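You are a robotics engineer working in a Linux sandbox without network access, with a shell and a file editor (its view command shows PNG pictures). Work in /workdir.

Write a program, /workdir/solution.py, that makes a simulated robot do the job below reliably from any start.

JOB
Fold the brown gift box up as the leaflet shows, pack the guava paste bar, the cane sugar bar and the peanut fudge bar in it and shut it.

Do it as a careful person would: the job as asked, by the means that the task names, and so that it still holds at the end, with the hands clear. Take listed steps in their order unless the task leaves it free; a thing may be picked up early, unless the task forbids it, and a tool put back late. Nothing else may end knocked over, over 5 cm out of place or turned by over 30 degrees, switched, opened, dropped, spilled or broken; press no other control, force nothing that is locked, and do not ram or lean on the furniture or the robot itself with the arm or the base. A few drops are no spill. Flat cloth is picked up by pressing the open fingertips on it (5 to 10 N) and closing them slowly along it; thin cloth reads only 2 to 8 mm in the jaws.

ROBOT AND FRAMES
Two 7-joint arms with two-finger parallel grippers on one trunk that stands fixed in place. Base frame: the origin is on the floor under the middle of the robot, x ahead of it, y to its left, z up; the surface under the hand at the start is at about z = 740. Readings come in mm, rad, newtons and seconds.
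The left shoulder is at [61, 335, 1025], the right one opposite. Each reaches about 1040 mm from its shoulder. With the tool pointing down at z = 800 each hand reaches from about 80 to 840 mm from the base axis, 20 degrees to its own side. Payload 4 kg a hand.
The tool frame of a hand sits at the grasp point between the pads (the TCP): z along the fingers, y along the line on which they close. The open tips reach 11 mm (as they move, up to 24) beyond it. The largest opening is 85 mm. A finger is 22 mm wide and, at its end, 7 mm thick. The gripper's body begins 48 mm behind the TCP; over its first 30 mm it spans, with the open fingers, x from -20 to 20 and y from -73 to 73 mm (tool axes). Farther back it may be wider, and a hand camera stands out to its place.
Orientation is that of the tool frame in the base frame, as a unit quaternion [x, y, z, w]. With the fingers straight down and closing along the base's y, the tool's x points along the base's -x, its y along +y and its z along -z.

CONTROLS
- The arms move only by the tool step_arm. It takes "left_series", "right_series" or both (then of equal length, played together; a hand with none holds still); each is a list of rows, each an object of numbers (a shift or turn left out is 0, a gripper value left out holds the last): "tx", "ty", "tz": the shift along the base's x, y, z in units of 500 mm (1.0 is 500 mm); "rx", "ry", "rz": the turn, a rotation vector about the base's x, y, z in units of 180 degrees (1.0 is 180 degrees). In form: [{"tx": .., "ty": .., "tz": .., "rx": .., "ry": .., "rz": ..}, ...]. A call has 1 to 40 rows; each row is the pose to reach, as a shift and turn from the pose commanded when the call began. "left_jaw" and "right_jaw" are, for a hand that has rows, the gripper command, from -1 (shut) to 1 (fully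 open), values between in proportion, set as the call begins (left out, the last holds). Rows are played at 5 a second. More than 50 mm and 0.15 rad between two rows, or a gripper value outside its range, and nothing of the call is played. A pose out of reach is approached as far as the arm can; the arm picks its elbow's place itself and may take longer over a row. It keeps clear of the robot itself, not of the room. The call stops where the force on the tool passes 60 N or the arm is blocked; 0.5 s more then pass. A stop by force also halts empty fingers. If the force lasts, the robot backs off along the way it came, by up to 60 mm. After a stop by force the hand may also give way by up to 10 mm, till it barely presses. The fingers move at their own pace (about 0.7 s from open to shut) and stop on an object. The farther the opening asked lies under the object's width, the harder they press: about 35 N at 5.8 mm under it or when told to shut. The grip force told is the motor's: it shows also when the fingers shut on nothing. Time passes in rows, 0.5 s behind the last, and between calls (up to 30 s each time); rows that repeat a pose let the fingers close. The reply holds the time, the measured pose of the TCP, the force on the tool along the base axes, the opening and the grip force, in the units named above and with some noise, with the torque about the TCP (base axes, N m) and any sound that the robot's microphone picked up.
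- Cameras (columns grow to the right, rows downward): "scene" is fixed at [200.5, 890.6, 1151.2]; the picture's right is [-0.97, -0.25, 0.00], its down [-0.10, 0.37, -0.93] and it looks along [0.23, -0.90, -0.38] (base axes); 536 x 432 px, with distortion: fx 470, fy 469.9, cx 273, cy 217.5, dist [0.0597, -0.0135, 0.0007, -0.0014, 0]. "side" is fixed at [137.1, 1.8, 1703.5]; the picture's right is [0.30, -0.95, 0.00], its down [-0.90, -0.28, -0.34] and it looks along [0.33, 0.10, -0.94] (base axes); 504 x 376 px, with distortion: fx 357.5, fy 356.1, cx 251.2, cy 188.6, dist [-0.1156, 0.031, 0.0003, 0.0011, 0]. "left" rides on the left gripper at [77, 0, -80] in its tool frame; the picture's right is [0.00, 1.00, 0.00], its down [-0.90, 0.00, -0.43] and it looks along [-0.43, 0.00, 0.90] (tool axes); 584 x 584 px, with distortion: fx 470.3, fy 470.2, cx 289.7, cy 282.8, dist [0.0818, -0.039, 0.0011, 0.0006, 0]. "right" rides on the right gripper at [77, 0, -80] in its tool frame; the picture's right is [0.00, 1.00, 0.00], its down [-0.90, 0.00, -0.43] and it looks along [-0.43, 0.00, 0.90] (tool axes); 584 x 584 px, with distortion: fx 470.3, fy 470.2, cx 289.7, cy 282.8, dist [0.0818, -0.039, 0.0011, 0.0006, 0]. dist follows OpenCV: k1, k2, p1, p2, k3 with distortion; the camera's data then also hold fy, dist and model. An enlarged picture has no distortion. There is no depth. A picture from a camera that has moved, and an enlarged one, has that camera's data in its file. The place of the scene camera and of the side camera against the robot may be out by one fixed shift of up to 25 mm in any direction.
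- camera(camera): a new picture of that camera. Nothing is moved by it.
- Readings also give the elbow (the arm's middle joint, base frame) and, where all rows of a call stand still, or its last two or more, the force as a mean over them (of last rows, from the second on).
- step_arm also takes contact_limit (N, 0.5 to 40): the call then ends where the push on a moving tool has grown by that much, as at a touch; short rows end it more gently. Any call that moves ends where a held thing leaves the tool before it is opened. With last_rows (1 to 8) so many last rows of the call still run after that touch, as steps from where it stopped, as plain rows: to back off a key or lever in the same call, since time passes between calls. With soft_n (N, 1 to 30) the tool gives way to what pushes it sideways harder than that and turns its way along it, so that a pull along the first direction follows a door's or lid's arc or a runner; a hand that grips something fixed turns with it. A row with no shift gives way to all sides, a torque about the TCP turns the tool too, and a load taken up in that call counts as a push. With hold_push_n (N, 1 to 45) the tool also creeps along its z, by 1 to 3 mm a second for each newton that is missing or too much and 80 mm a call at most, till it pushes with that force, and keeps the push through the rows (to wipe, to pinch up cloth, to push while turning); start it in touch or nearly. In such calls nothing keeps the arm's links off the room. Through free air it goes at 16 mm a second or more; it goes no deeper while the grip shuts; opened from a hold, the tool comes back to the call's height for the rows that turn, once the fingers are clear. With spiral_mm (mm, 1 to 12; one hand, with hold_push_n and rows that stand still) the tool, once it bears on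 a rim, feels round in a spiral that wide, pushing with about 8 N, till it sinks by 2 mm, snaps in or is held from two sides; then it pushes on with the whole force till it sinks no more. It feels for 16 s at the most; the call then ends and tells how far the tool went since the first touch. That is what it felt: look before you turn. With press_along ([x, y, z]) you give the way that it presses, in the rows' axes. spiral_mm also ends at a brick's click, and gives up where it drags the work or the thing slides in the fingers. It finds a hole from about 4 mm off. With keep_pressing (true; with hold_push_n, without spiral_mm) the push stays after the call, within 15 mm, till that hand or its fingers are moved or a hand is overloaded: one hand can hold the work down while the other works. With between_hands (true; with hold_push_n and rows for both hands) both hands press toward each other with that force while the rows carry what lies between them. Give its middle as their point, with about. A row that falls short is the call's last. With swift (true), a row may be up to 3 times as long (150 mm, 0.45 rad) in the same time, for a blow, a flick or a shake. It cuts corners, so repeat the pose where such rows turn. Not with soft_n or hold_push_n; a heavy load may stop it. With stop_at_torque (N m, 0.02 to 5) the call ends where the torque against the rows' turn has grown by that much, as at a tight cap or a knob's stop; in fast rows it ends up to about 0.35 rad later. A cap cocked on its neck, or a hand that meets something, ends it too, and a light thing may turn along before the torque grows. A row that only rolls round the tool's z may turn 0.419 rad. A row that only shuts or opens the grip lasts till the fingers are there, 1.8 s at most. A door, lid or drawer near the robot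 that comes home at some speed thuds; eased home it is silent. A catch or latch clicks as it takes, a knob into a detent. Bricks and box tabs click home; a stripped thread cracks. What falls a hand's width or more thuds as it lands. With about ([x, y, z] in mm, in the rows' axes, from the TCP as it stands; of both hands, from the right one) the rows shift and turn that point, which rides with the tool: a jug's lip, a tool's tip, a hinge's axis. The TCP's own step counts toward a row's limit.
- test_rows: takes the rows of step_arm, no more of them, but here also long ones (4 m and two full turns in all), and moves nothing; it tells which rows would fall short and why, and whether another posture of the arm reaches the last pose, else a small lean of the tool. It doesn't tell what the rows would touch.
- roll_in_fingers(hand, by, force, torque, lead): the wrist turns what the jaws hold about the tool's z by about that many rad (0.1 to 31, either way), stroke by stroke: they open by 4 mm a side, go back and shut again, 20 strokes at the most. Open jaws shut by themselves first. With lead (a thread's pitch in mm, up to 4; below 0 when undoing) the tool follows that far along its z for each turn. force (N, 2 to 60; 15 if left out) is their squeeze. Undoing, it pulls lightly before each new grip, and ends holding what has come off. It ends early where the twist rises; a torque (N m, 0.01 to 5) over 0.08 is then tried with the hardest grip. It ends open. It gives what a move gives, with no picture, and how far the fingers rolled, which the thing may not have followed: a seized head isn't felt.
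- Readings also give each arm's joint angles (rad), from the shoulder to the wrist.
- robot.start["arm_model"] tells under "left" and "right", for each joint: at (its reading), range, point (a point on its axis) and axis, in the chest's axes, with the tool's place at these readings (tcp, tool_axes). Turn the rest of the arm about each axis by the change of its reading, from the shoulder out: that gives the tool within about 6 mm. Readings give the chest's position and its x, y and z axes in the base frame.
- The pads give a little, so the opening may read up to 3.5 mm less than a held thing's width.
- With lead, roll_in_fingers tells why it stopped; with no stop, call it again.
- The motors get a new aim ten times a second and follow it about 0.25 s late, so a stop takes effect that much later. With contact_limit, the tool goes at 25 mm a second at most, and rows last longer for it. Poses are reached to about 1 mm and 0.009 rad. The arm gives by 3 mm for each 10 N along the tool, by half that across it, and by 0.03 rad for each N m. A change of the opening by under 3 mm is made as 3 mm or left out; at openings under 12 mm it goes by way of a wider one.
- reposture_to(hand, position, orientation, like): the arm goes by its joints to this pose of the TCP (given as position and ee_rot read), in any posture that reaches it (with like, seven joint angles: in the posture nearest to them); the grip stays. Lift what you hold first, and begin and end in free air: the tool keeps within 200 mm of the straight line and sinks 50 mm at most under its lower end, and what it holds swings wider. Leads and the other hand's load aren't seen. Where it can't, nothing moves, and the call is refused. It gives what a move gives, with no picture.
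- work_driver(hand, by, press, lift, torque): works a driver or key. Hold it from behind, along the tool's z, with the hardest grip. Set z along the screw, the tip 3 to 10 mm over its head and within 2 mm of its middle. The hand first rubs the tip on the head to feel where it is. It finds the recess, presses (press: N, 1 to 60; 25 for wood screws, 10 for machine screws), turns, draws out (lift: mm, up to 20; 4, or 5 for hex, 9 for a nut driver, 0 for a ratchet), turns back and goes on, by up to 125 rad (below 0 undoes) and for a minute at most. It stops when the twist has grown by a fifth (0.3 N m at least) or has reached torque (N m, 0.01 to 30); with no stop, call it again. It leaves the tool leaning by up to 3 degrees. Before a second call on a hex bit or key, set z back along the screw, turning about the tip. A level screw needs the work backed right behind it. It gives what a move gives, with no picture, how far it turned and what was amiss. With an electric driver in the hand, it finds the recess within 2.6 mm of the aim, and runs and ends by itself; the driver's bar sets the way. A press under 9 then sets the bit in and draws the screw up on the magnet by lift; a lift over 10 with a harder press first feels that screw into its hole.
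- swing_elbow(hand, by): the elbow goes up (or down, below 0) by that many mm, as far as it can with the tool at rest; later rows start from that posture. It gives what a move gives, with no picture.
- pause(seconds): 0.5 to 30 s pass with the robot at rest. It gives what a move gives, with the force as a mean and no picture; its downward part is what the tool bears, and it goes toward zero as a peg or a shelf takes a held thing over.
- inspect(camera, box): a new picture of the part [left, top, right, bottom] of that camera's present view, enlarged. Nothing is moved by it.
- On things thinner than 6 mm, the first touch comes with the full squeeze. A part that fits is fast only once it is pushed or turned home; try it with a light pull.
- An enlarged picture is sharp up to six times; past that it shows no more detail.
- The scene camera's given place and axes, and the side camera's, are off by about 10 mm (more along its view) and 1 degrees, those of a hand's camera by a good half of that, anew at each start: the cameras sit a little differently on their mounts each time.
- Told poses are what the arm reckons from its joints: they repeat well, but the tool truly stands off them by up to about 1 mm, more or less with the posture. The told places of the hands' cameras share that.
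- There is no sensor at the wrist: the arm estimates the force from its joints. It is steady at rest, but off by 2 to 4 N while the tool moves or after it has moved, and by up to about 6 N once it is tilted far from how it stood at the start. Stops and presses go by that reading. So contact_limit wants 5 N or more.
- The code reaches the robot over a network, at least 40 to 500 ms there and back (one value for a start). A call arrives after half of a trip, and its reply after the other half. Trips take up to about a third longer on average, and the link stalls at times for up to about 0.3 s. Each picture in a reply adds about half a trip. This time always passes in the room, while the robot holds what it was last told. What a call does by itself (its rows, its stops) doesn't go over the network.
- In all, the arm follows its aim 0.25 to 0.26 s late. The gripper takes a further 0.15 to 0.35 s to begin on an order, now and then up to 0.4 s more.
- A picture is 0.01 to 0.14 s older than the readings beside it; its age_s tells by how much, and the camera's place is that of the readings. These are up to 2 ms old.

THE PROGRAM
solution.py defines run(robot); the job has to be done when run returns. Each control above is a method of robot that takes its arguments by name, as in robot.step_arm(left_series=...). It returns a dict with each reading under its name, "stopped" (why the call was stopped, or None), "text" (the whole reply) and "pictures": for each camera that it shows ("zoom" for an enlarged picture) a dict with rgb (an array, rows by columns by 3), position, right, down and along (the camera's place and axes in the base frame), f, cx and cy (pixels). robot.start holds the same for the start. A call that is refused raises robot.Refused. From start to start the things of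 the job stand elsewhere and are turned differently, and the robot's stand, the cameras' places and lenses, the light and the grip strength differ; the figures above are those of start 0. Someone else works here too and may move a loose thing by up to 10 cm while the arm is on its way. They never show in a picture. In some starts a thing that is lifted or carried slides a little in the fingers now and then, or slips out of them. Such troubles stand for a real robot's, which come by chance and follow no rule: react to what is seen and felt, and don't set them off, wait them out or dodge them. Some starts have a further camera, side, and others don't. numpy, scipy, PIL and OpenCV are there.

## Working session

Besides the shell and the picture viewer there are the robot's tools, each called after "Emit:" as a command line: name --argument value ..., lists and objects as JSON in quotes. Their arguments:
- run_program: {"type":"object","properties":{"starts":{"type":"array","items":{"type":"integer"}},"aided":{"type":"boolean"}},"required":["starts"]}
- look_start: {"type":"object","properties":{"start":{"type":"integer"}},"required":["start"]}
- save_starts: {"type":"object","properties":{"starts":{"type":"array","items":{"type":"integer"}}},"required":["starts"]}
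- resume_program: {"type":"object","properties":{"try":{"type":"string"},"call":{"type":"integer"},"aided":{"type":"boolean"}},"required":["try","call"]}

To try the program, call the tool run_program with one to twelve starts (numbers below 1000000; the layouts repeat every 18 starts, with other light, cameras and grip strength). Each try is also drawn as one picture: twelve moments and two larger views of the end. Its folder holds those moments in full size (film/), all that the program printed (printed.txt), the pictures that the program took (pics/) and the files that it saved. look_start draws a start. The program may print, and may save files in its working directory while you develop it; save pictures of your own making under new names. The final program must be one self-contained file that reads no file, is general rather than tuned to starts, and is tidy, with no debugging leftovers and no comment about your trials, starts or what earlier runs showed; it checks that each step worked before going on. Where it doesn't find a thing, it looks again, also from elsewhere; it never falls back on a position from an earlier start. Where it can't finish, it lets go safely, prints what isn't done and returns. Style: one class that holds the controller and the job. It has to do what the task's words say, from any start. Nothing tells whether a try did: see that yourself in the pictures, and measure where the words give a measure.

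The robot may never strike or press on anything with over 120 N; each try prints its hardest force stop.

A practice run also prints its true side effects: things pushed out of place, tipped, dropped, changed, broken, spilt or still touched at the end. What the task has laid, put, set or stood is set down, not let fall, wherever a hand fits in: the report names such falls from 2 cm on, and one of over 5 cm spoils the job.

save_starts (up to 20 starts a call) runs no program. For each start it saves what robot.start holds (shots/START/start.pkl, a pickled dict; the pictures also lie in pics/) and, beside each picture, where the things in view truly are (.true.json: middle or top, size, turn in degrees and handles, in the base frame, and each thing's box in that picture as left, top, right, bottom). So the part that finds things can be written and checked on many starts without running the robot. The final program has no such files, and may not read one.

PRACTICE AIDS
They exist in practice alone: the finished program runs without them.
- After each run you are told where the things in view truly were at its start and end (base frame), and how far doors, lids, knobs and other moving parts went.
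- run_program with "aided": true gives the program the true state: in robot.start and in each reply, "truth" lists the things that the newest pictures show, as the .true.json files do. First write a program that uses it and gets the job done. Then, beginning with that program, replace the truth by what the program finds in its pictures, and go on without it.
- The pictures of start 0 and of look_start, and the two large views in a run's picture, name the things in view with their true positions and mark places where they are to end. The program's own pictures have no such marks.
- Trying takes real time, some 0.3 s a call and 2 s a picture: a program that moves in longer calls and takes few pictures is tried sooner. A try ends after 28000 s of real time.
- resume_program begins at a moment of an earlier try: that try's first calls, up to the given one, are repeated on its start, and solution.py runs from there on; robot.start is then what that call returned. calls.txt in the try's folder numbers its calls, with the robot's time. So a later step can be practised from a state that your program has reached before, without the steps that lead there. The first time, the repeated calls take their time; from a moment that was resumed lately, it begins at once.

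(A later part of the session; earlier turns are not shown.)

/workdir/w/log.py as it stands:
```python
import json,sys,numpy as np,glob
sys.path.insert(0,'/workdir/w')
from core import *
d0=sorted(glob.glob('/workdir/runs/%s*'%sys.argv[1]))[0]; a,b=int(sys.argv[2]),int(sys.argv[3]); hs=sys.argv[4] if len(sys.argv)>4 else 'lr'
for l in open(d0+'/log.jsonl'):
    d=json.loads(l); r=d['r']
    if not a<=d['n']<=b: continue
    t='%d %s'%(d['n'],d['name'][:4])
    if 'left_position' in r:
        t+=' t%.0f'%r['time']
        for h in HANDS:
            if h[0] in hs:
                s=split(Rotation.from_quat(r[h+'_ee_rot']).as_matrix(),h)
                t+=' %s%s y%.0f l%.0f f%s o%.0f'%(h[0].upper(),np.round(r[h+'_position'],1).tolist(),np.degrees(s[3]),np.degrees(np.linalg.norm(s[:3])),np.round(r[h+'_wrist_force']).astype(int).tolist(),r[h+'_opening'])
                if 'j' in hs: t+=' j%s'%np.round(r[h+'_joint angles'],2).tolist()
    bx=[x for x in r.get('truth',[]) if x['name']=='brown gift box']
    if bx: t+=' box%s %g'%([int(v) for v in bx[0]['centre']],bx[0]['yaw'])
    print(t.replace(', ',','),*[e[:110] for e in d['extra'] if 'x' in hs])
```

View /workdir/runs/020_start12/film.png

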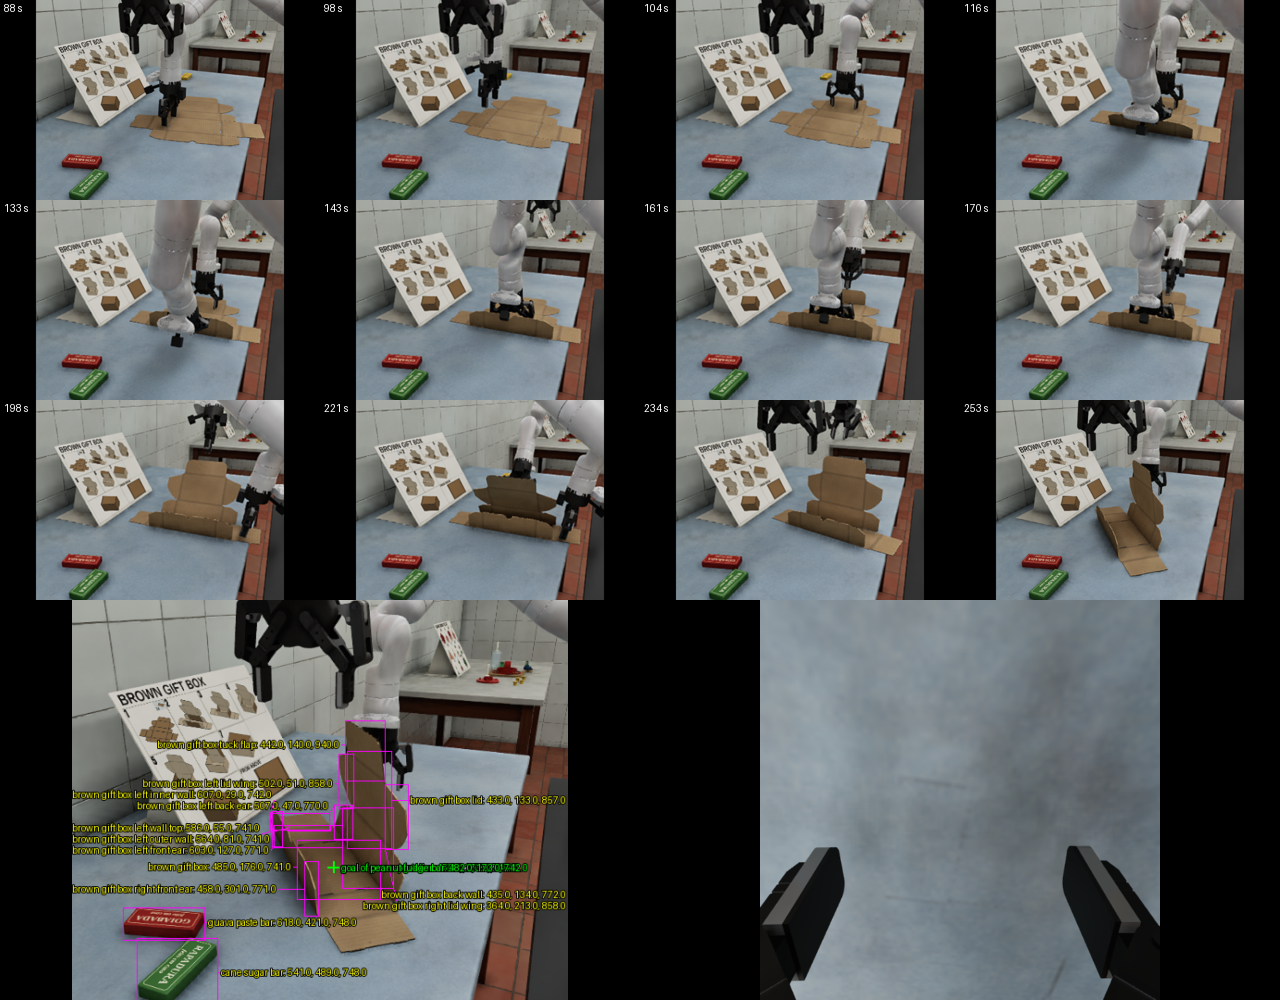

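```bash
cd /workdir; python3 w/log.py 020 22 44 lr; ls runs/020_start12/film
```

```text
22 step t188 L[412.1,91.0,772.0] y273 l20 f[0,-2,-1] o85 R[423.4,-110.0,990.1] y-177 l30 f[0,1,0] o34 box[414,84,741] -178
23 step t189 L[411.6,91.3,792.2] y273 l20 f[0,-2,0] o85 R[423.4,-110.1,990.1] y-177 l30 f[-1,1,0] o34 box[414,84,741] -178
24 step t190 L[412.0,91.0,870.4] y273 l20 f[0,-1,0] o85 R[423.4,-110.0,990.0] y-177 l30 f[0,1,-1] o34 box[414,84,741] -178
25 step t198 L[243.2,70.8,762.4] y3 l12 f[-1,-1,0] o85 R[423.4,-110.1,990.1] y-177 l30 f[0,1,-1] o34 box[414,84,741] -178
26 step t199 L[243.2,70.9,762.4] y3 l12 f[-1,0,1] o85 R[423.4,-110.1,990.1] y-177 l30 f[0,1,-1] o34 box[414,84,741] -178
27 step t201 L[243.3,70.2,754.9] y3 l12 f[-1,-1,1] o85 R[423.4,-110.1,990.1] y-177 l30 f[0,1,-1] o34 box[414,84,741] -178
28 step t203 L[243.7,70.2,754.2] y3 l12 f[0,0,19] o86 R[423.2,-110.1,990.1] y-177 l30 f[0,1,-1] o34 box[414,84,741] -178
29 step t207 L[243.7,70.3,754.2] y3 l12 f[0,0,19] o86 R[451.4,-171.7,769.2] y-267 l42 f[-2,2,1] o34 box[414,84,741] -178
30 step t209 L[243.7,70.2,754.2] y3 l12 f[0,0,19] o86 R[445.2,-57.5,768.9] y-267 l42 f[-1,1,0] o34 box[414,84,741] -178
31 step t213 L[243.6,70.4,754.2] y3 l12 f[0,1,19] o86 R[439.6,56.6,792.5] y-267 l0 f[0,-4,6] o34 box[414,85,741] -177
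32 paus t219 L[243.7,70.3,754.2] y3 l12 f[0,0,19] o86 R[439.1,57.6,791.2] y-267 l0 f[0,-2,3] o34 box[414,85,741] -177
33 step t221 L[243.6,70.4,754.2] y3 l12 f[-1,1,19] o86 R[444.9,-55.5,799.2] y-267 l40 f[0,3,1] o34 box[414,85,741] -177
34 step t222 L[243.4,70.8,776.6] y3 l12 f[0,-2,-2] o85 R[445.4,-55.9,798.9] y-267 l40 f[-1,2,0] o34 box[410,106,741] 169
35 step t224 L[242.8,70.9,1039.5] y3 l12 f[0,-1,-1] o85 R[445.3,-55.7,798.8] y-267 l40 f[-2,2,0] o34 box[410,107,741] 169
36 repo t232 L[430.3,380.3,1060.3] y270 l0 f[1,-1,2] o85 R[445.4,-55.8,798.9] y-267 l40 f[-1,1,0] o34 box[410,107,741] 169
37 step t234 L[430.3,380.1,1060.2] y270 l0 f[1,-1,2] o85 R[445.1,-55.5,1039.7] y-267 l40 f[0,2,-2] o34 box[410,107,741] 169
38 repo t237 L[430.3,380.1,1060.3] y270 l0 f[1,-1,2] o85 R[429.7,-380.5,1059.6] y-270 l0 f[0,0,-2] o34 box[410,107,741] 169
39 came box[410,107,741] 169
40 step t241 L[430.2,380.1,1060.3] y270 l0 f[0,-1,2] o85 R[257.3,139.3,766.2] y-191 l1 f[0,0,7] o85 box[440,167,741] 144
41 step t243 L[430.2,380.1,1060.3] y270 l0 f[0,-1,2] o85 R[256.4,138.8,752.1] y-191 l1 f[-2,0,2] o85 box[438,165,755] 144
42 step t245 L[430.2,380.1,1060.4] y270 l0 f[0,-1,2] o85 R[256.3,138.6,751.2] y-191 l1 f[0,-1,10] o86 box[438,164,757] 144
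43 step t253 L[430.0,380.2,1060.5] y270 l0 f[0,0,1] o85 R[503.2,-152.0,750.7] y-80 l1 f[-8,4,11] o86 box[485,176,741] 130
44 step t253 L[430.3,380.1,1060.3] y270 l0 f[0,0,1] o85 R[506.8,-156.3,776.8] y-80 l1 f[0,2,-2] o85 box[485,176,741] 130
00_88s.png
01_98s.png
02_104s.png
03_116s.png
04_133s.png
05_143s.png
06_161s.png
07_170s.png
08_198s.png
09_221s.png
10_234s.png
11_253s.png
```

```bash
cd /workdir && cat w/core.py
```

```text
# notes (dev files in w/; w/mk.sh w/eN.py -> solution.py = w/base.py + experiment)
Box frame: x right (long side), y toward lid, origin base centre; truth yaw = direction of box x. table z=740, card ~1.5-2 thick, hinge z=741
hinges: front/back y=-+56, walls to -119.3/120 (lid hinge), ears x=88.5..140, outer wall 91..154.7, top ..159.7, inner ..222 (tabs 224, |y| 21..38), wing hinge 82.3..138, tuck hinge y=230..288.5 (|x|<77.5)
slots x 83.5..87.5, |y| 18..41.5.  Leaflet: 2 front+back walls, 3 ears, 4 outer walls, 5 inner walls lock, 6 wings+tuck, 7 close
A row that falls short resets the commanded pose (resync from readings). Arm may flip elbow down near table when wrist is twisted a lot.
Wrist range: BOTH hands yaw +35..-315 (about +Z from start orientation; left near centre only to about +5). Beyond that the elbow flips down (bad).
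import cv2
import numpy as np
from scipy.spatial.transform import Rotation

HANDS = ("left", "right")
SIDE = {"left": 1, "right": -1}
ELBOW_UP = [0.0, 0.3, -0.2, 1.6, 0.0, 1.3, -1.4]
UP = np.array([0.0, 0.0, 1.0])
TABLE_Z = 740.0
CORNER = (-11.0, 0.0, 24.0)     # edge of the shut fingertips on the side away from the camera
FRONT, BACK = (0, -1), (0, 1)


class Trouble(Exception):
    """A step did not work."""


def vec(*values):
    return np.array(values, float)


def unit(v):
    v = np.asarray(v, float)
    return v / np.linalg.norm(v)


def flat(v):
    return vec(v[0], v[1], 0.0)


def sin(degrees):
    return np.sin(np.radians(degrees))


def cos(degrees):
    return np.cos(np.radians(degrees))


def turn(axis, degrees):
    return Rotation.from_rotvec(unit(axis) * np.radians(degrees)).as_matrix()


def pointing_down(yaw):
    return turn(UP, yaw) @ np.diag([-1.0, 1.0, -1.0])


def split(rot, hand):
    """An orientation as lean (a rotation vector) and yaw, the yaw within the range of that hand's wrist."""
    axis = np.cross(-UP, rot[:, 2])
    size = np.linalg.norm(axis)
    lean = axis / size * np.arctan2(size, -rot[2, 2]) if size > 1e-9 else np.zeros(3)
    upright = Rotation.from_rotvec(-lean).as_matrix() @ rot
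    yaw = np.degrees(np.arctan2(upright[1, 0], upright[0, 0])) + 180
    return np.r_[lean, np.radians(SIDE[hand] * ((SIDE[hand] * yaw + 45) % 360 - 45))]


def join(parts):
    return Rotation.from_rotvec(parts[:3]).as_matrix() @ pointing_down(np.degrees(parts[3]))


def fingertips(opening):
    """The point midway between the fingertips, in the tool frame."""
    return vec(0, 0, np.sqrt(57.15 ** 2 - (opening / 2 - 6) ** 2) - 33)


class GiftBoxPacker:
    def __init__(self, robot):
        self.robot = robot
        self.state = robot.start
        self.aim = {hand: self.pose(hand) for hand in HANDS}
        self.box = vec(0, 0, 0)

    # ---------------------------------------------------------------- moving

    def call(self, control, **arguments):
        reply = getattr(self.robot, control)(**arguments)
        if "left_position" in reply:
            self.state = reply
        return reply

    def pose(self, hand):
        return vec(*self.state[hand + "_position"]), Rotation.from_quat(self.state[hand + "_ee_rot"]).as_matrix()

    def force(self, hand):
        return vec(*self.state[hand + "_wrist_force"])

    def opening(self, hand):
        return self.state[hand + "_opening"]

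    def settle(self, *hands):
        """Take the measured pose as the commanded one, which holds while the hand bears no load."""
        for hand in hands:
            self.aim[hand] = self.pose(hand)

    def wait(self, seconds):
        self.call("pause", seconds=seconds)

    def move_both(self, ways, jaws=None, step=45, swing=0.14, rest=0, **options):
        """Lead each hand through its list of poses, the hands keeping pace with each other."""
        last = dict(self.aim)
        rows = {hand: [] for hand in ways}
        for i in range(max(map(len, ways.values()))):
            goal = {hand: way[min(i, len(way) - 1)] for hand, way in ways.items()}
            shift = {hand: goal[hand][0] - last[hand][0] for hand in ways}
            change = {hand: split(goal[hand][1], hand) - split(last[hand][1], hand) for hand in ways}
            count = int(max(max(np.linalg.norm(shift[h]) / step, (np.linalg.norm(change[h][:3]) + abs(change[h][3])) / swing)
                            for h in ways)) + 1
            for hand in ways:
                place, rot = last[hand]
                rows[hand] += [(place + shift[hand] * k / count, join(split(rot, hand) + change[hand] * k / count))
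                               for k in range(1, count + 1)]
            last = goal
        for hand in ways:
            rows[hand] += [last[hand]] * rest
        for first in range(0, max(map(len, rows.values())), 40):
            arguments = dict(options)
            for hand in ways:
                chunk = rows[hand][first:first + 40]
                arguments[hand + "_series"] = [self.row(self.aim[hand], pose) for pose in chunk]
                self.aim[hand] = chunk[-1]
                if jaws and jaws.get(hand) is not None:
                    arguments[hand + "_jaw"] = float(np.clip(jaws[hand] / 42.5 - 1, -1, 1))
            reply = self.call("step_arm", **arguments)
            short = "out of reach" in reply["text"]
            if short or reply["stopped"]:
                self.settle(*ways)
            if short:
                raise Trouble("a pose is out of reach")
            if reply["stopped"]:
                if "contact_limit" not in options and "left the tool" not in reply["stopped"]:
                    raise Trouble("the arm was stopped: " + reply["stopped"])
                return True
        return False

    @staticmethod
    def row(base, pose):
        values = np.r_[(pose[0] - base[0]) / 500, Rotation.from_matrix(pose[1] @ base[1].T).as_rotvec() / np.pi]
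        return dict(zip(("tx", "ty", "tz", "rx", "ry", "rz"), map(float, values)))

    def move(self, hand, *poses, jaw=None, **options):
        return self.move_both({hand: poses}, {hand: jaw}, **options)

    def shift(self, hand, offset, **options):
        place, rot = self.aim[hand]
        return self.move(hand, (place + offset, rot), **options)

    def grip(self, hand, opening):
        self.shift(hand, 0, jaw=opening)

    def travel(self, hand, pose, over, jaw=None):
        """Up to the height `over` above the table, across, and down to the pose."""
        place, rot = self.aim[hand]
        level = TABLE_Z + over
        if place[2] < level - 5:
            self.move(hand, (vec(*place[:2], level), rot))
        self.move(hand, (vec(*pose[0][:2], max(level, pose[0][2])), pose[1]), pose, jaw=jaw, rest=1)

    def stand_by(self, hand):
        """Out of the way, with the elbow up."""
        place, rot = self.aim[hand]
        if place[2] < TABLE_Z + 280:
            self.move(hand, (vec(*place[:2], TABLE_Z + 300), rot))
        self.call("reposture_to", hand=hand, position=[430, 380 * SIDE[hand], TABLE_Z + 320], like=ELBOW_UP,
                  orientation=Rotation.from_matrix(pointing_down(270 * SIDE[hand])).as_quat().tolist())
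        self.settle(hand)

    def touch_down(self, hand, depth):
        return self.shift(hand, -UP * depth, contact_limit=5, step=2)

    # ---------------------------------------------------------------- the box's frame

    def axes(self):
        return turn(UP, self.box[2])

    def point(self, local):
        return vec(*self.box[:2], TABLE_Z) + self.axes() @ np.asarray(local, float)

    def local(self, hand, tip):
        place, rot = self.pose(hand)
        return self.axes().T @ (place + rot @ tip - self.point((0, 0, 0)))

    def tool(self, local, tip, camera, lean=0, toward=None):
        """The pose with `tip` at a point of the box's frame, the camera on the side `camera`,
        leaning by `lean` degrees toward a direction (the camera's, unless given)."""
        camera = unit(flat(camera))
        toward = camera if toward is None else unit(flat(toward))
        upright = np.column_stack([camera, np.cross(-UP, camera), -UP])
        rot = self.axes() @ turn(np.cross(UP, toward), lean) @ upright
        return self.point(local) - rot @ tip, rot

    # ---------------------------------------------------------------- holding and dragging

    def hold(self, hand, spot, camera, over, force=20, lean=0):
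        """Press the open fingertips on the card and keep them there."""
        self.travel(hand, self.tool((*spot, 12), fingertips(85), camera, lean), over, jaw=85)
        if not self.touch_down(hand, 22):
            raise Trouble("the card was not felt under the fingers")
        self.shift(hand, 0, rest=4, hold_push_n=force, keep_pressing=True, press_along=[0, 0, -1])

    def let_go(self, hand):
        if self.shift(hand, UP * 30, jaw=85):
            self.shift(hand, UP * 20)
        self.settle(hand)

    def drag(self, hand, spot, stations, over):
        """Slide the box through the given places (x, y, heading), pressing across a short crease."""
        camera = (-1, 0)
        self.hold(hand, spot, camera, over, force=10)
        height = self.pose(hand)[0][2] - TABLE_Z
        way = []
        for goal in stations:
            start = self.box
            for part in np.linspace(0, 1, int(abs(goal[2] - start[2]) / 10) + 2)[1:]:
                self.box = start + (goal - start) * part
                way.append(self.tool((*spot, height), vec(0, 0, 0), camera))
        self.move(hand, *way, step=16, swing=0.09, rest=1, hold_push_n=10, press_along=[0, 0, -1])
        self.let_go(hand)

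    # ---------------------------------------------------------------- raising flaps

    def behind(self, hinge, out, angle, radius, lean):
        """The pose whose fingertip edge lies on an arc round a crease."""
        spot = flat(hinge) + radius * (flat(out) * cos(angle) + UP * sin(angle))
        return self.tool(spot, CORNER, out, lean)

    def scoop(self, hand, hinge, out, length, top, over):
        """Push on the edge of a flat flap and lead it up till its crease keeps it off the table."""
        place, rot = self.behind(hinge, out, 0, length + 10, -3)
        self.travel(hand, (place + UP * 8, rot), over, jaw=0)
        if not self.touch_down(hand, 16):
            raise Trouble("the table was not felt")
        level = UP * (self.local(hand, CORNER)[2] - 0.4)

        def arc(angle, radius):
            place, rot = self.behind(hinge, out, angle, radius, min(40, 2.8 * angle - 3, 110 - angle))
            return place + level, rot

        rise = [arc(a, length - 4 - 9 * cos(a) ** 2) for a in (0, 0, 2, 4, 6, 9, 12, 16, *range(20, top + 1, 5))]
        self.move(hand, arc(0, length + 6), *rise, step=6)
        self.wait(2)
        self.mark("scooped", hand)
        loaded = self.force(hand)
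        self.move(hand, arc(top - 5, length + 12), arc(50, length + 20), arc(25, length + 24), step=25, rest=1)
        self.mark("backed %.1f" % np.linalg.norm(loaded - self.force(hand)), hand)
        self.settle(hand)

    def swing_up(self, hand, pivot, out, reach, camera, top, last_lean, pull):
        """Pinch a scooped flap, whose crease lies `reach` from the pivot, and lead that crease round the pivot."""
        def arc(angle, lean, radius=reach, depth=32):
            crease = flat(pivot) + UP + radius * (flat(out) * cos(angle) + UP * sin(angle))
            return self.tool(crease, fingertips(0) + vec(0, 0, depth), camera, lean, out)

        self.move(hand, self.behind(pivot, out, 18, reach + 120, 10), arc(0, 20, reach + 110, 85), arc(0, 46, depth=80), jaw=34)
        self.move(hand, arc(0, 46), step=15)
        self.grip(hand, 0)
        self.mark("pinched", hand)
        way = [arc(top * part, 46 + (last_lean - 46) * part ** 2, reach + pull * min(1, 4 * part)) for part in np.linspace(0, 1, 13)[1:]]
        self.move(hand, *way, step=14)
        self.wait(4)
        self.mark("swung", hand)
        self.move(hand, arc(0.8 * top, last_lean + 8), arc(0.58 * top, last_lean + 20), step=20)
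        self.grip(hand, 34)
        self.move(hand, arc(0.58 * top, last_lean + 20, depth=85), step=25)
        self.settle(hand)
        self.mark("freed", hand)

    def overbend(self, hand, hinge, out, start):
        """Press a wall far past upright, so that it stands upright once it has sprung back."""
        way = [self.behind(hinge, out, a, 50, np.clip(115 - a, 0, 42)) for a in [*range(start, 145, 10), 149]]
        self.move(hand, *way, step=12)
        self.wait(5)
        self.mark("overbent", hand)
        self.move(hand, *way[-2:3:-2], self.behind(hinge, out, 40, 75, 40))
        self.mark("released", hand)

    def raise_front_wall(self):
        self.hold("right", (0, 170), BACK, 80)
        self.scoop("left", (25, -56), FRONT, 63.3, 75, 80)
        self.move("left", self.behind((25, -56), FRONT, 14, 75, 40))
        self.overbend("left", (25, -56), FRONT, 20)
        self.let_go("right")

    def raise_back_wall(self):
        self.stand_by("right")
        self.hold("left", (0, -8), FRONT, 130, force=25, lean=20)
        self.scoop("right", (0, 230), BACK, 58.5, 90, 80)
        self.swing_up("right", (0, 56), BACK, 174, (-1, 0), 108, 10, 4)
        self.let_go("left")
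        self.hold("left", (168, 0), (1, 0), 130, lean=12)
        self.move("right", self.tool((-25, 290, 200), CORNER, BACK, 20), self.tool((-25, 230, 19), CORNER, BACK, 42))
        self.move("right", self.tool((-25, 115, 19), CORNER, BACK, 42), step=15)
        self.mark("behind", "right")
        self.overbend("right", (-25, 56), BACK, 25)
        self.let_go("left")

    def fold_ears(self, side):
        hand, other = HANDS[::-side]
        self.hold(other, (-195 * side, 0), (-side, 0), 130)
        for wall in (1, -1):
            def at(angle, radius=36):
                along, normal = vec(side * cos(angle), -wall * sin(angle), 0), vec(side * sin(angle), wall * cos(angle), 0)
                spot = vec(88.5 * side, 56 * wall, 22) + along * radius + normal * 10 - vec(8 * side, 0, 0)
                swing = side * np.clip(angle - 60, 0, 70) / 2 * (wall > 0)
                return self.tool(spot, CORNER, turn(UP, -0.7 * swing) @ vec(side, 0, 0), 40, turn(UP, -swing) @ vec(side, 0, 0))
            clear = self.tool((170 * side, 82 * wall, 26), CORNER, (side, 0), 40)
            if wall > 0:
                self.travel(hand, clear, 130, jaw=0)
            else:
                self.move(hand, clear)
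            self.move(hand, at(-25, 42), step=20)
            self.move(hand, *[at(a) for a in range(-10, 141, 15)], step=12)
            self.wait(4)
            self.mark("ear", hand)
            self.move(hand, at(110), at(80), self.tool((170 * side, 15 * wall, 26), CORNER, (side, 0), 40), step=25)
            self.mark("released", hand)

    def roll_side(self, side):
        hand = HANDS[side > 0]
        out = (side, 0)
        self.scoop(hand, (159.7 * side, 0), out, 62.3, 90, 60)
        self.swing_up(hand, (91 * side, 0), out, 66.5, FRONT, 92, -15, 0)

        def comb(x, z, lean, opening=42):
            return self.tool((x * side, -6, z), fingertips(opening) + vec(0, -side * opening / 2, 0), FRONT, lean, out)
        self.move(hand, comb(215, 130, 20), comb(200, 45, 45), jaw=42)
        for pose in (comb(140, 45, 45), comb(115, 45, 45), comb(93, 45, 45), comb(93, 40, 25), comb(93, 30, 0)):
            self.move(hand, pose, step=10, swing=0.08)
            self.mark("comb", hand)
        for opening in (32, 22, 14, 6):
            self.move(hand, comb(93, 30, 0, opening), jaw=opening, rest=2)
            self.mark("squeeze", hand)
```

```bash
cd /workdir && cat w/dev.py && cat w/f1.py && cat w/f2.py && cat w/mk2.sh && cat w/log.py && ls runs w
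```

```text
import json
class Dev(GiftBoxPacker):
    def __init__(s,robot):
        super().__init__(robot); s.n=0; s.T={}; s.note(robot.start); s.snd=[]
    def note(s,r):
        for t in r.get('truth') or []: s.T[t['name'].replace('brown gift box ','')]=dict(t,at=s.n)
    def call(s,name,**k):
        r=super().call(name,**k); s.n+=1; s.note(r)
        ex=[l for l in r.get('text','').split('\n') if not l.startswith(('left_','right_','chest','time','left joints','right joints'))]
        s.snd+=[l[:60] for l in ex if 'sound' in l.lower() or 'click' in l.lower() or 'heard' in l.lower()]
        if 'out of reach' in r.get('text',''): print('REACH',s.n,ex,[r[h+'_joint angles'] for h in HANDS])
        with open('log.jsonl','a') as f: f.write(json.dumps(dict(n=s.n,name=name,k=k,r={a:b for a,b in r.items() if a not in('pictures','text')},extra=ex))+'\n')
        return r
    def ang(s):
        return ' '.join('%s=%.0f'%(''.join(w[0] for w in n.split()) if n!='lid' else n,v['now']) for n,v in sorted(s.T.items()) if 'now' in v and v['at']==s.n and abs(v['now'])>1.5 and (s.watch is None or any(w in n for w in s.watch)))
    watch=None
    def mark(s,tag,hand=None):
        t='[%d] %s'%(s.n,tag); b=s.T.get('brown gift box')
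        if hand: t+=' %s f%s o%.0f'%(s.local(hand,vec(*CORNER)).round().astype(int).tolist(),(s.axes().T@s.force(hand)).round().astype(int).tolist(),s.opening(hand))
        if b and b['at']==s.n:
            d=s.axes().T@(vec(*b['centre'])-s.point((0,0,1))); t+=' box%+.0f%+.0f%+.0f/%+.0f'%(*d,(b['yaw']-s.box[2]+180)%360-180)+(' t%d'%b['tilt'] if b['tilt'] else '')
        print(t.replace(', ',','),s.ang(),*s.snd); s.snd=[]
    def peek(s,P,half,c='side'):
        k=s.robot.start['pictures'].get(c) or s.call('camera',camera=c)['pictures'][c]
        d=np.asarray(P,float)-k['position']; z=d@k['along']
        u=k['cx']+k['f']*(d@k['right'])/z; v=k['cy']+k['f']*(d@k['down'])/z; w=k['f']*half/z
        H,W=k['rgb'].shape[:2]
        return s.call('inspect',camera=c,box=[int(q) for q in (max(0,u-w),max(0,v-w),min(W,u+w),min(H,v+w))])
    def see(s,local,half,c='side'): return s.peek(s.point(local),half,c)
    def truebox(s):
        if s.T.get('brown gift box',{}).get('at')!=s.n: s.call('camera',camera='side')
        b=s.T['brown gift box']; s.box=vec(*b['centre'][:2],s.box[2]+(b['yaw']-s.box[2]+180)%360-180)
    def bar(s,name):
        s.call('camera',camera='side'); b=s.T[name]; return vec(*b['centre'][:2],b['yaw'])
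    def shove(s,hand,name,to):
        x,y,a=s.bar(name); yaw=SIDE[hand]*((SIDE[hand]*a-90)%180+90)
        s.travel(hand,(vec(x,y,TABLE_Z+26),pointing_down(yaw)),90,jaw=70); s.grip(hand,38); print(name,s.opening(hand),s.state[hand+'_gripper_force'])
        s.move(hand,(vec(x,y,TABLE_Z+55),pointing_down(yaw)),(vec(*to,TABLE_Z+55),pointing_down(90*SIDE[hand])),step=30); s.touch_down(hand,35); s.grip(hand,70); s.let_go(hand)
def run(robot):
    s=Dev(robot)
    try:
        for h in HANDS: s.stand_by(h); print(s.state['time'],s.state[h+'_joint angles'])
        s.shove('right','peanut fudge bar',(620,-470)); s.stand_by('right')
        s.shove('left','cane sugar bar',(540,490)); s.stand_by('left')
        s.call('camera',camera='side'); s.truebox(); print(s.box)
        a=s.box[2]
        s.drag('right',(-88,0),[vec(340,80,a),vec(340,80,-180),vec(415,80,-180)],80); s.mark('dragged'); s.truebox(); print(s.box)
        s.see((0,-100,0),50)
        s.raise_front_wall(); s.truebox(); s.see((0,175,60),50)
        s.raise_back_wall(); s.stand_by('left'); s.stand_by('right'); s.call('camera',camera='side'); s.mark('walls'); s.truebox()
        s.drag('right',(157,0),[vec(480,0,-90)],130); s.mark('dragged'); s.truebox()
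    except Trouble as e: print('TROUBLE',s.n,e)
def run(robot):
    s=Dev(robot)
    try:
        s.box=vec(0,0,-180); s.truebox(); print(s.box); s.see((0,175,60),50)
        s.raise_back_wall(); s.stand_by('left'); s.stand_by('right'); s.call('camera',camera='side'); s.mark('walls'); s.truebox()
        s.drag('right',(157,0),[vec(480,0,-80)],130); s.mark('dragged'); s.truebox()
    except Trouble as e: print('TROUBLE',s.n,e)
#!/bin/bash
cd /workdir; cat w/core.py w/dev.py "$@" > solution.py; python3 -m py_compile solution.py
import json,sys,numpy as np,glob
sys.path.insert(0,'/workdir/w')
from core import *
d0=sorted(glob.glob('/workdir/runs/%s*'%sys.argv[1]))[0]; a,b=int(sys.argv[2]),int(sys.argv[3]); hs=sys.argv[4] if len(sys.argv)>4 else 'lr'
for l in open(d0+'/log.jsonl'):
    d=json.loads(l); r=d['r']
    if not a<=d['n']<=b: continue
    t='%d %s'%(d['n'],d['name'][:4])
    if 'left_position' in r:
        t+=' t%.0f'%r['time']
        for h in HANDS:
            if h[0] in hs:
                s=split(Rotation.from_quat(r[h+'_ee_rot']).as_matrix(),h)
                t+=' %s%s y%.0f l%.0f f%s o%.0f'%(h[0].upper(),np.round(r[h+'_position'],1).tolist(),np.degrees(s[3]),np.degrees(np.linalg.norm(s[:3])),np.round(r[h+'_wrist_force']).astype(int).tolist(),r[h+'_opening'])
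                if 'j' in hs: t+=' j%s'%np.round(r[h+'_joint angles'],2).tolist()
    bx=[x for x in r.get('truth',[]) if x['name']=='brown gift box']
    if bx: t+=' box%s %g'%([int(v) for v in bx[0]['centre']],bx[0]['yaw'])
    print(t.replace(', ',','),*[e[:110] for e in d['extra'] if 'x' in hs])
runs:
002_start8
003_start8
004_start8
005_start8
006_start8
007_start8
008_start8
009_start8
010_start8
011_start8
012_start8
013_start8
014_start8
015_start8
016_start8
017_start12
018_start12
019_start12
020_start12

w:
a.png
b.png
base.py
c.png
core.py
dev.py
e1.py
e10.py
e2.py
e3.py
e4.py
e5.py
e6.py
e7.py
e8.py
e9.py
f1.py
f2.py
kin.py
log.py
mk.sh
mk2.sh
mont.py
t.py
t2.py
vis.py
```

```bash
cd /workdir && ls runs/020_start12 runs/020_start12/pics runs/020_start12/film && cat runs/020_start12/printed.txt && cat w/vis.py && cat w/mont.py && ls start0/pics shots/12 shots/12/pics
```

```text
runs/020_start12:
calls.txt
film
film.png
log.jsonl
pics
printed.txt
solution.py

runs/020_start12/film:
00_88s.png
01_98s.png
02_104s.png
03_116s.png
04_133s.png
05_143s.png
06_161s.png
07_170s.png
08_198s.png
09_221s.png
10_234s.png
11_253s.png

runs/020_start12/pics:
070_side.json
070_side.png
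071_zoom.json
071_zoom.png
117_side.json
117_side.png
[ 413.   80. -177.]
[12] scooped [-2,231,59] f[0,3,11] o0 box-1-6+0/-1 fw=86 tf=82
[13] backed 12.1 [0,305,34] f[0,-3,0] o0 box-1-6+0/-1 fw=86 tf=44
[16] pinched [11,251,25] f[0,-5,3] o2 box-1-6+0/-1 fw=86 tf=42
[18] swung [9,6,203] f[-4,1,1] o2 box-1-4+0/-1 bw=104 fw=86 lid=6 tf=-30
[21] freed [11,179,230] f[0,-2,-1] o34 box-1-4+0/-1 bw=51 fw=86 lid=6 tf=-3
[30] behind [-25,115,18] f[1,-1,0] o34 box-1-4+0/-1 bw=50 lid=6 tf=-3
[32] overbent [-25,13,27] f[0,2,3] o34 box-1-5+0/+0 bw=146 fw=86 lbe=-10 lid=6 rbe=-10 rlw=-2
[33] released [-25,113,48] f[0,-3,1] o34 box-1-5+0/+0 bw=119 lid=7
[39] walls box+2-27+0/-14 bw=83 fw=86 lid=7 rlw=-2 tf=-3
[44] dragged box-172+35+0/-150 bw=73 lid=25 rlw=-4
import numpy as np, cv2, json
def load(f):
    d=json.load(open(f[:-4]+'.json')); d={k:(np.array(v) if isinstance(v,list) else v) for k,v in d.items()}
    d['rgb']=cv2.imread(f)[:,:,::-1].copy(); return d
def project(c,P):
    d=np.asarray(P,float)-c['position']; z=d@c['along']
    x=d@c['right']/z; y=d@c['down']/z
    if 'dist' in c:
        k1,k2,p1,p2,k3=c['dist']; r=x*x+y*y; g=1+r*(k1+r*(k2+r*k3))
        x,y=x*g+2*p1*x*y+p2*(r+2*x*x),y*g+p1*(r+2*y*y)+2*p2*x*y
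    return np.stack([c['cx']+c['f']*x,c['cy']+c.get('fy',c['f'])*y],-1)
def rectify(c,o,ex,ey,xr,yr,res):
    X,Y=np.meshgrid(np.arange(xr[0],xr[1],res),np.arange(yr[1],yr[0],-res))
    P=np.asarray(o)+X[...,None]*np.asarray(ex)+Y[...,None]*np.asarray(ey)
    uv=project(c,P).astype(np.float32)
    return cv2.remap(c['rgb'],uv[...,0],uv[...,1],cv2.INTER_CUBIC)
def grid(im,xr,yr,res,step=10):
    im=im.copy(); ov=im.copy()
    for x in range(int(np.ceil(xr[0]/step))*step,int(xr[1]),step):
        u=int(round((x-xr[0])/res)); cv2.line(ov,(u,0),(u,im.shape[0]),(255,255,255),1)
        if x%(2*step)==0: cv2.putText(im,str(x),(u+2,12),0,0.4,(255,255,0),1)
    for y in range(int(np.ceil(yr[0]/step))*step,int(yr[1]),step):
        v=int(round((yr[1]-y)/res)); cv2.line(ov,(0,v),(im.shape[1],v),(255,255,255),1)
        if y%(2*step)==0: cv2.putText(im,str(y),(2,v-2),0,0.4,(255,255,0),1)
    return cv2.addWeighted(im,0.75,ov,0.25,0)
import sys, cv2, numpy as np
def mont(files, cols, size, out, labels=None):
    ims=[]
    for i,f in enumerate(files):
        im=cv2.imread(f) if isinstance(f,str) else f
        if im is None: im=np.zeros((size[1],size[0],3),np.uint8)
        s=min(size[0]/im.shape[1],size[1]/im.shape[0])
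        im=cv2.resize(im,None,fx=s,fy=s,interpolation=cv2.INTER_AREA if s<1 else cv2.INTER_CUBIC)
        c=np.zeros((size[1],size[0],3),np.uint8); c[:im.shape[0],:im.shape[1]]=im[:size[1],:size[0]]
        cv2.putText(c,str(labels[i] if labels else i),(4,16),0,0.55,(0,255,255),2)
        ims.append(c)
    while len(ims)%cols: ims.append(np.zeros_like(ims[0]))
    cv2.imwrite(out,np.vstack([np.hstack(ims[i:i+cols]) for i in range(0,len(ims),cols)]))
if __name__=='__main__':
    fs=sys.argv[5:]
    mont(fs,int(sys.argv[2]),(int(sys.argv[3]),int(sys.argv[4])),sys.argv[1],[f.split('/')[-1][:-4] for f in fs])
shots/12:
pics
start.pkl

shots/12/pics:
000_left.json
000_left.png
000_left.true.json
000_right.json
000_right.png
000_right.true.json
000_scene.json
000_scene.png
000_scene.true.json
000_side.json
000_side.png
000_side.true.json

start0/pics:
000_left.json
000_left.png
000_right.json
000_right.png
000_scene.json
000_scene.png
000_side.json
000_side.png
```

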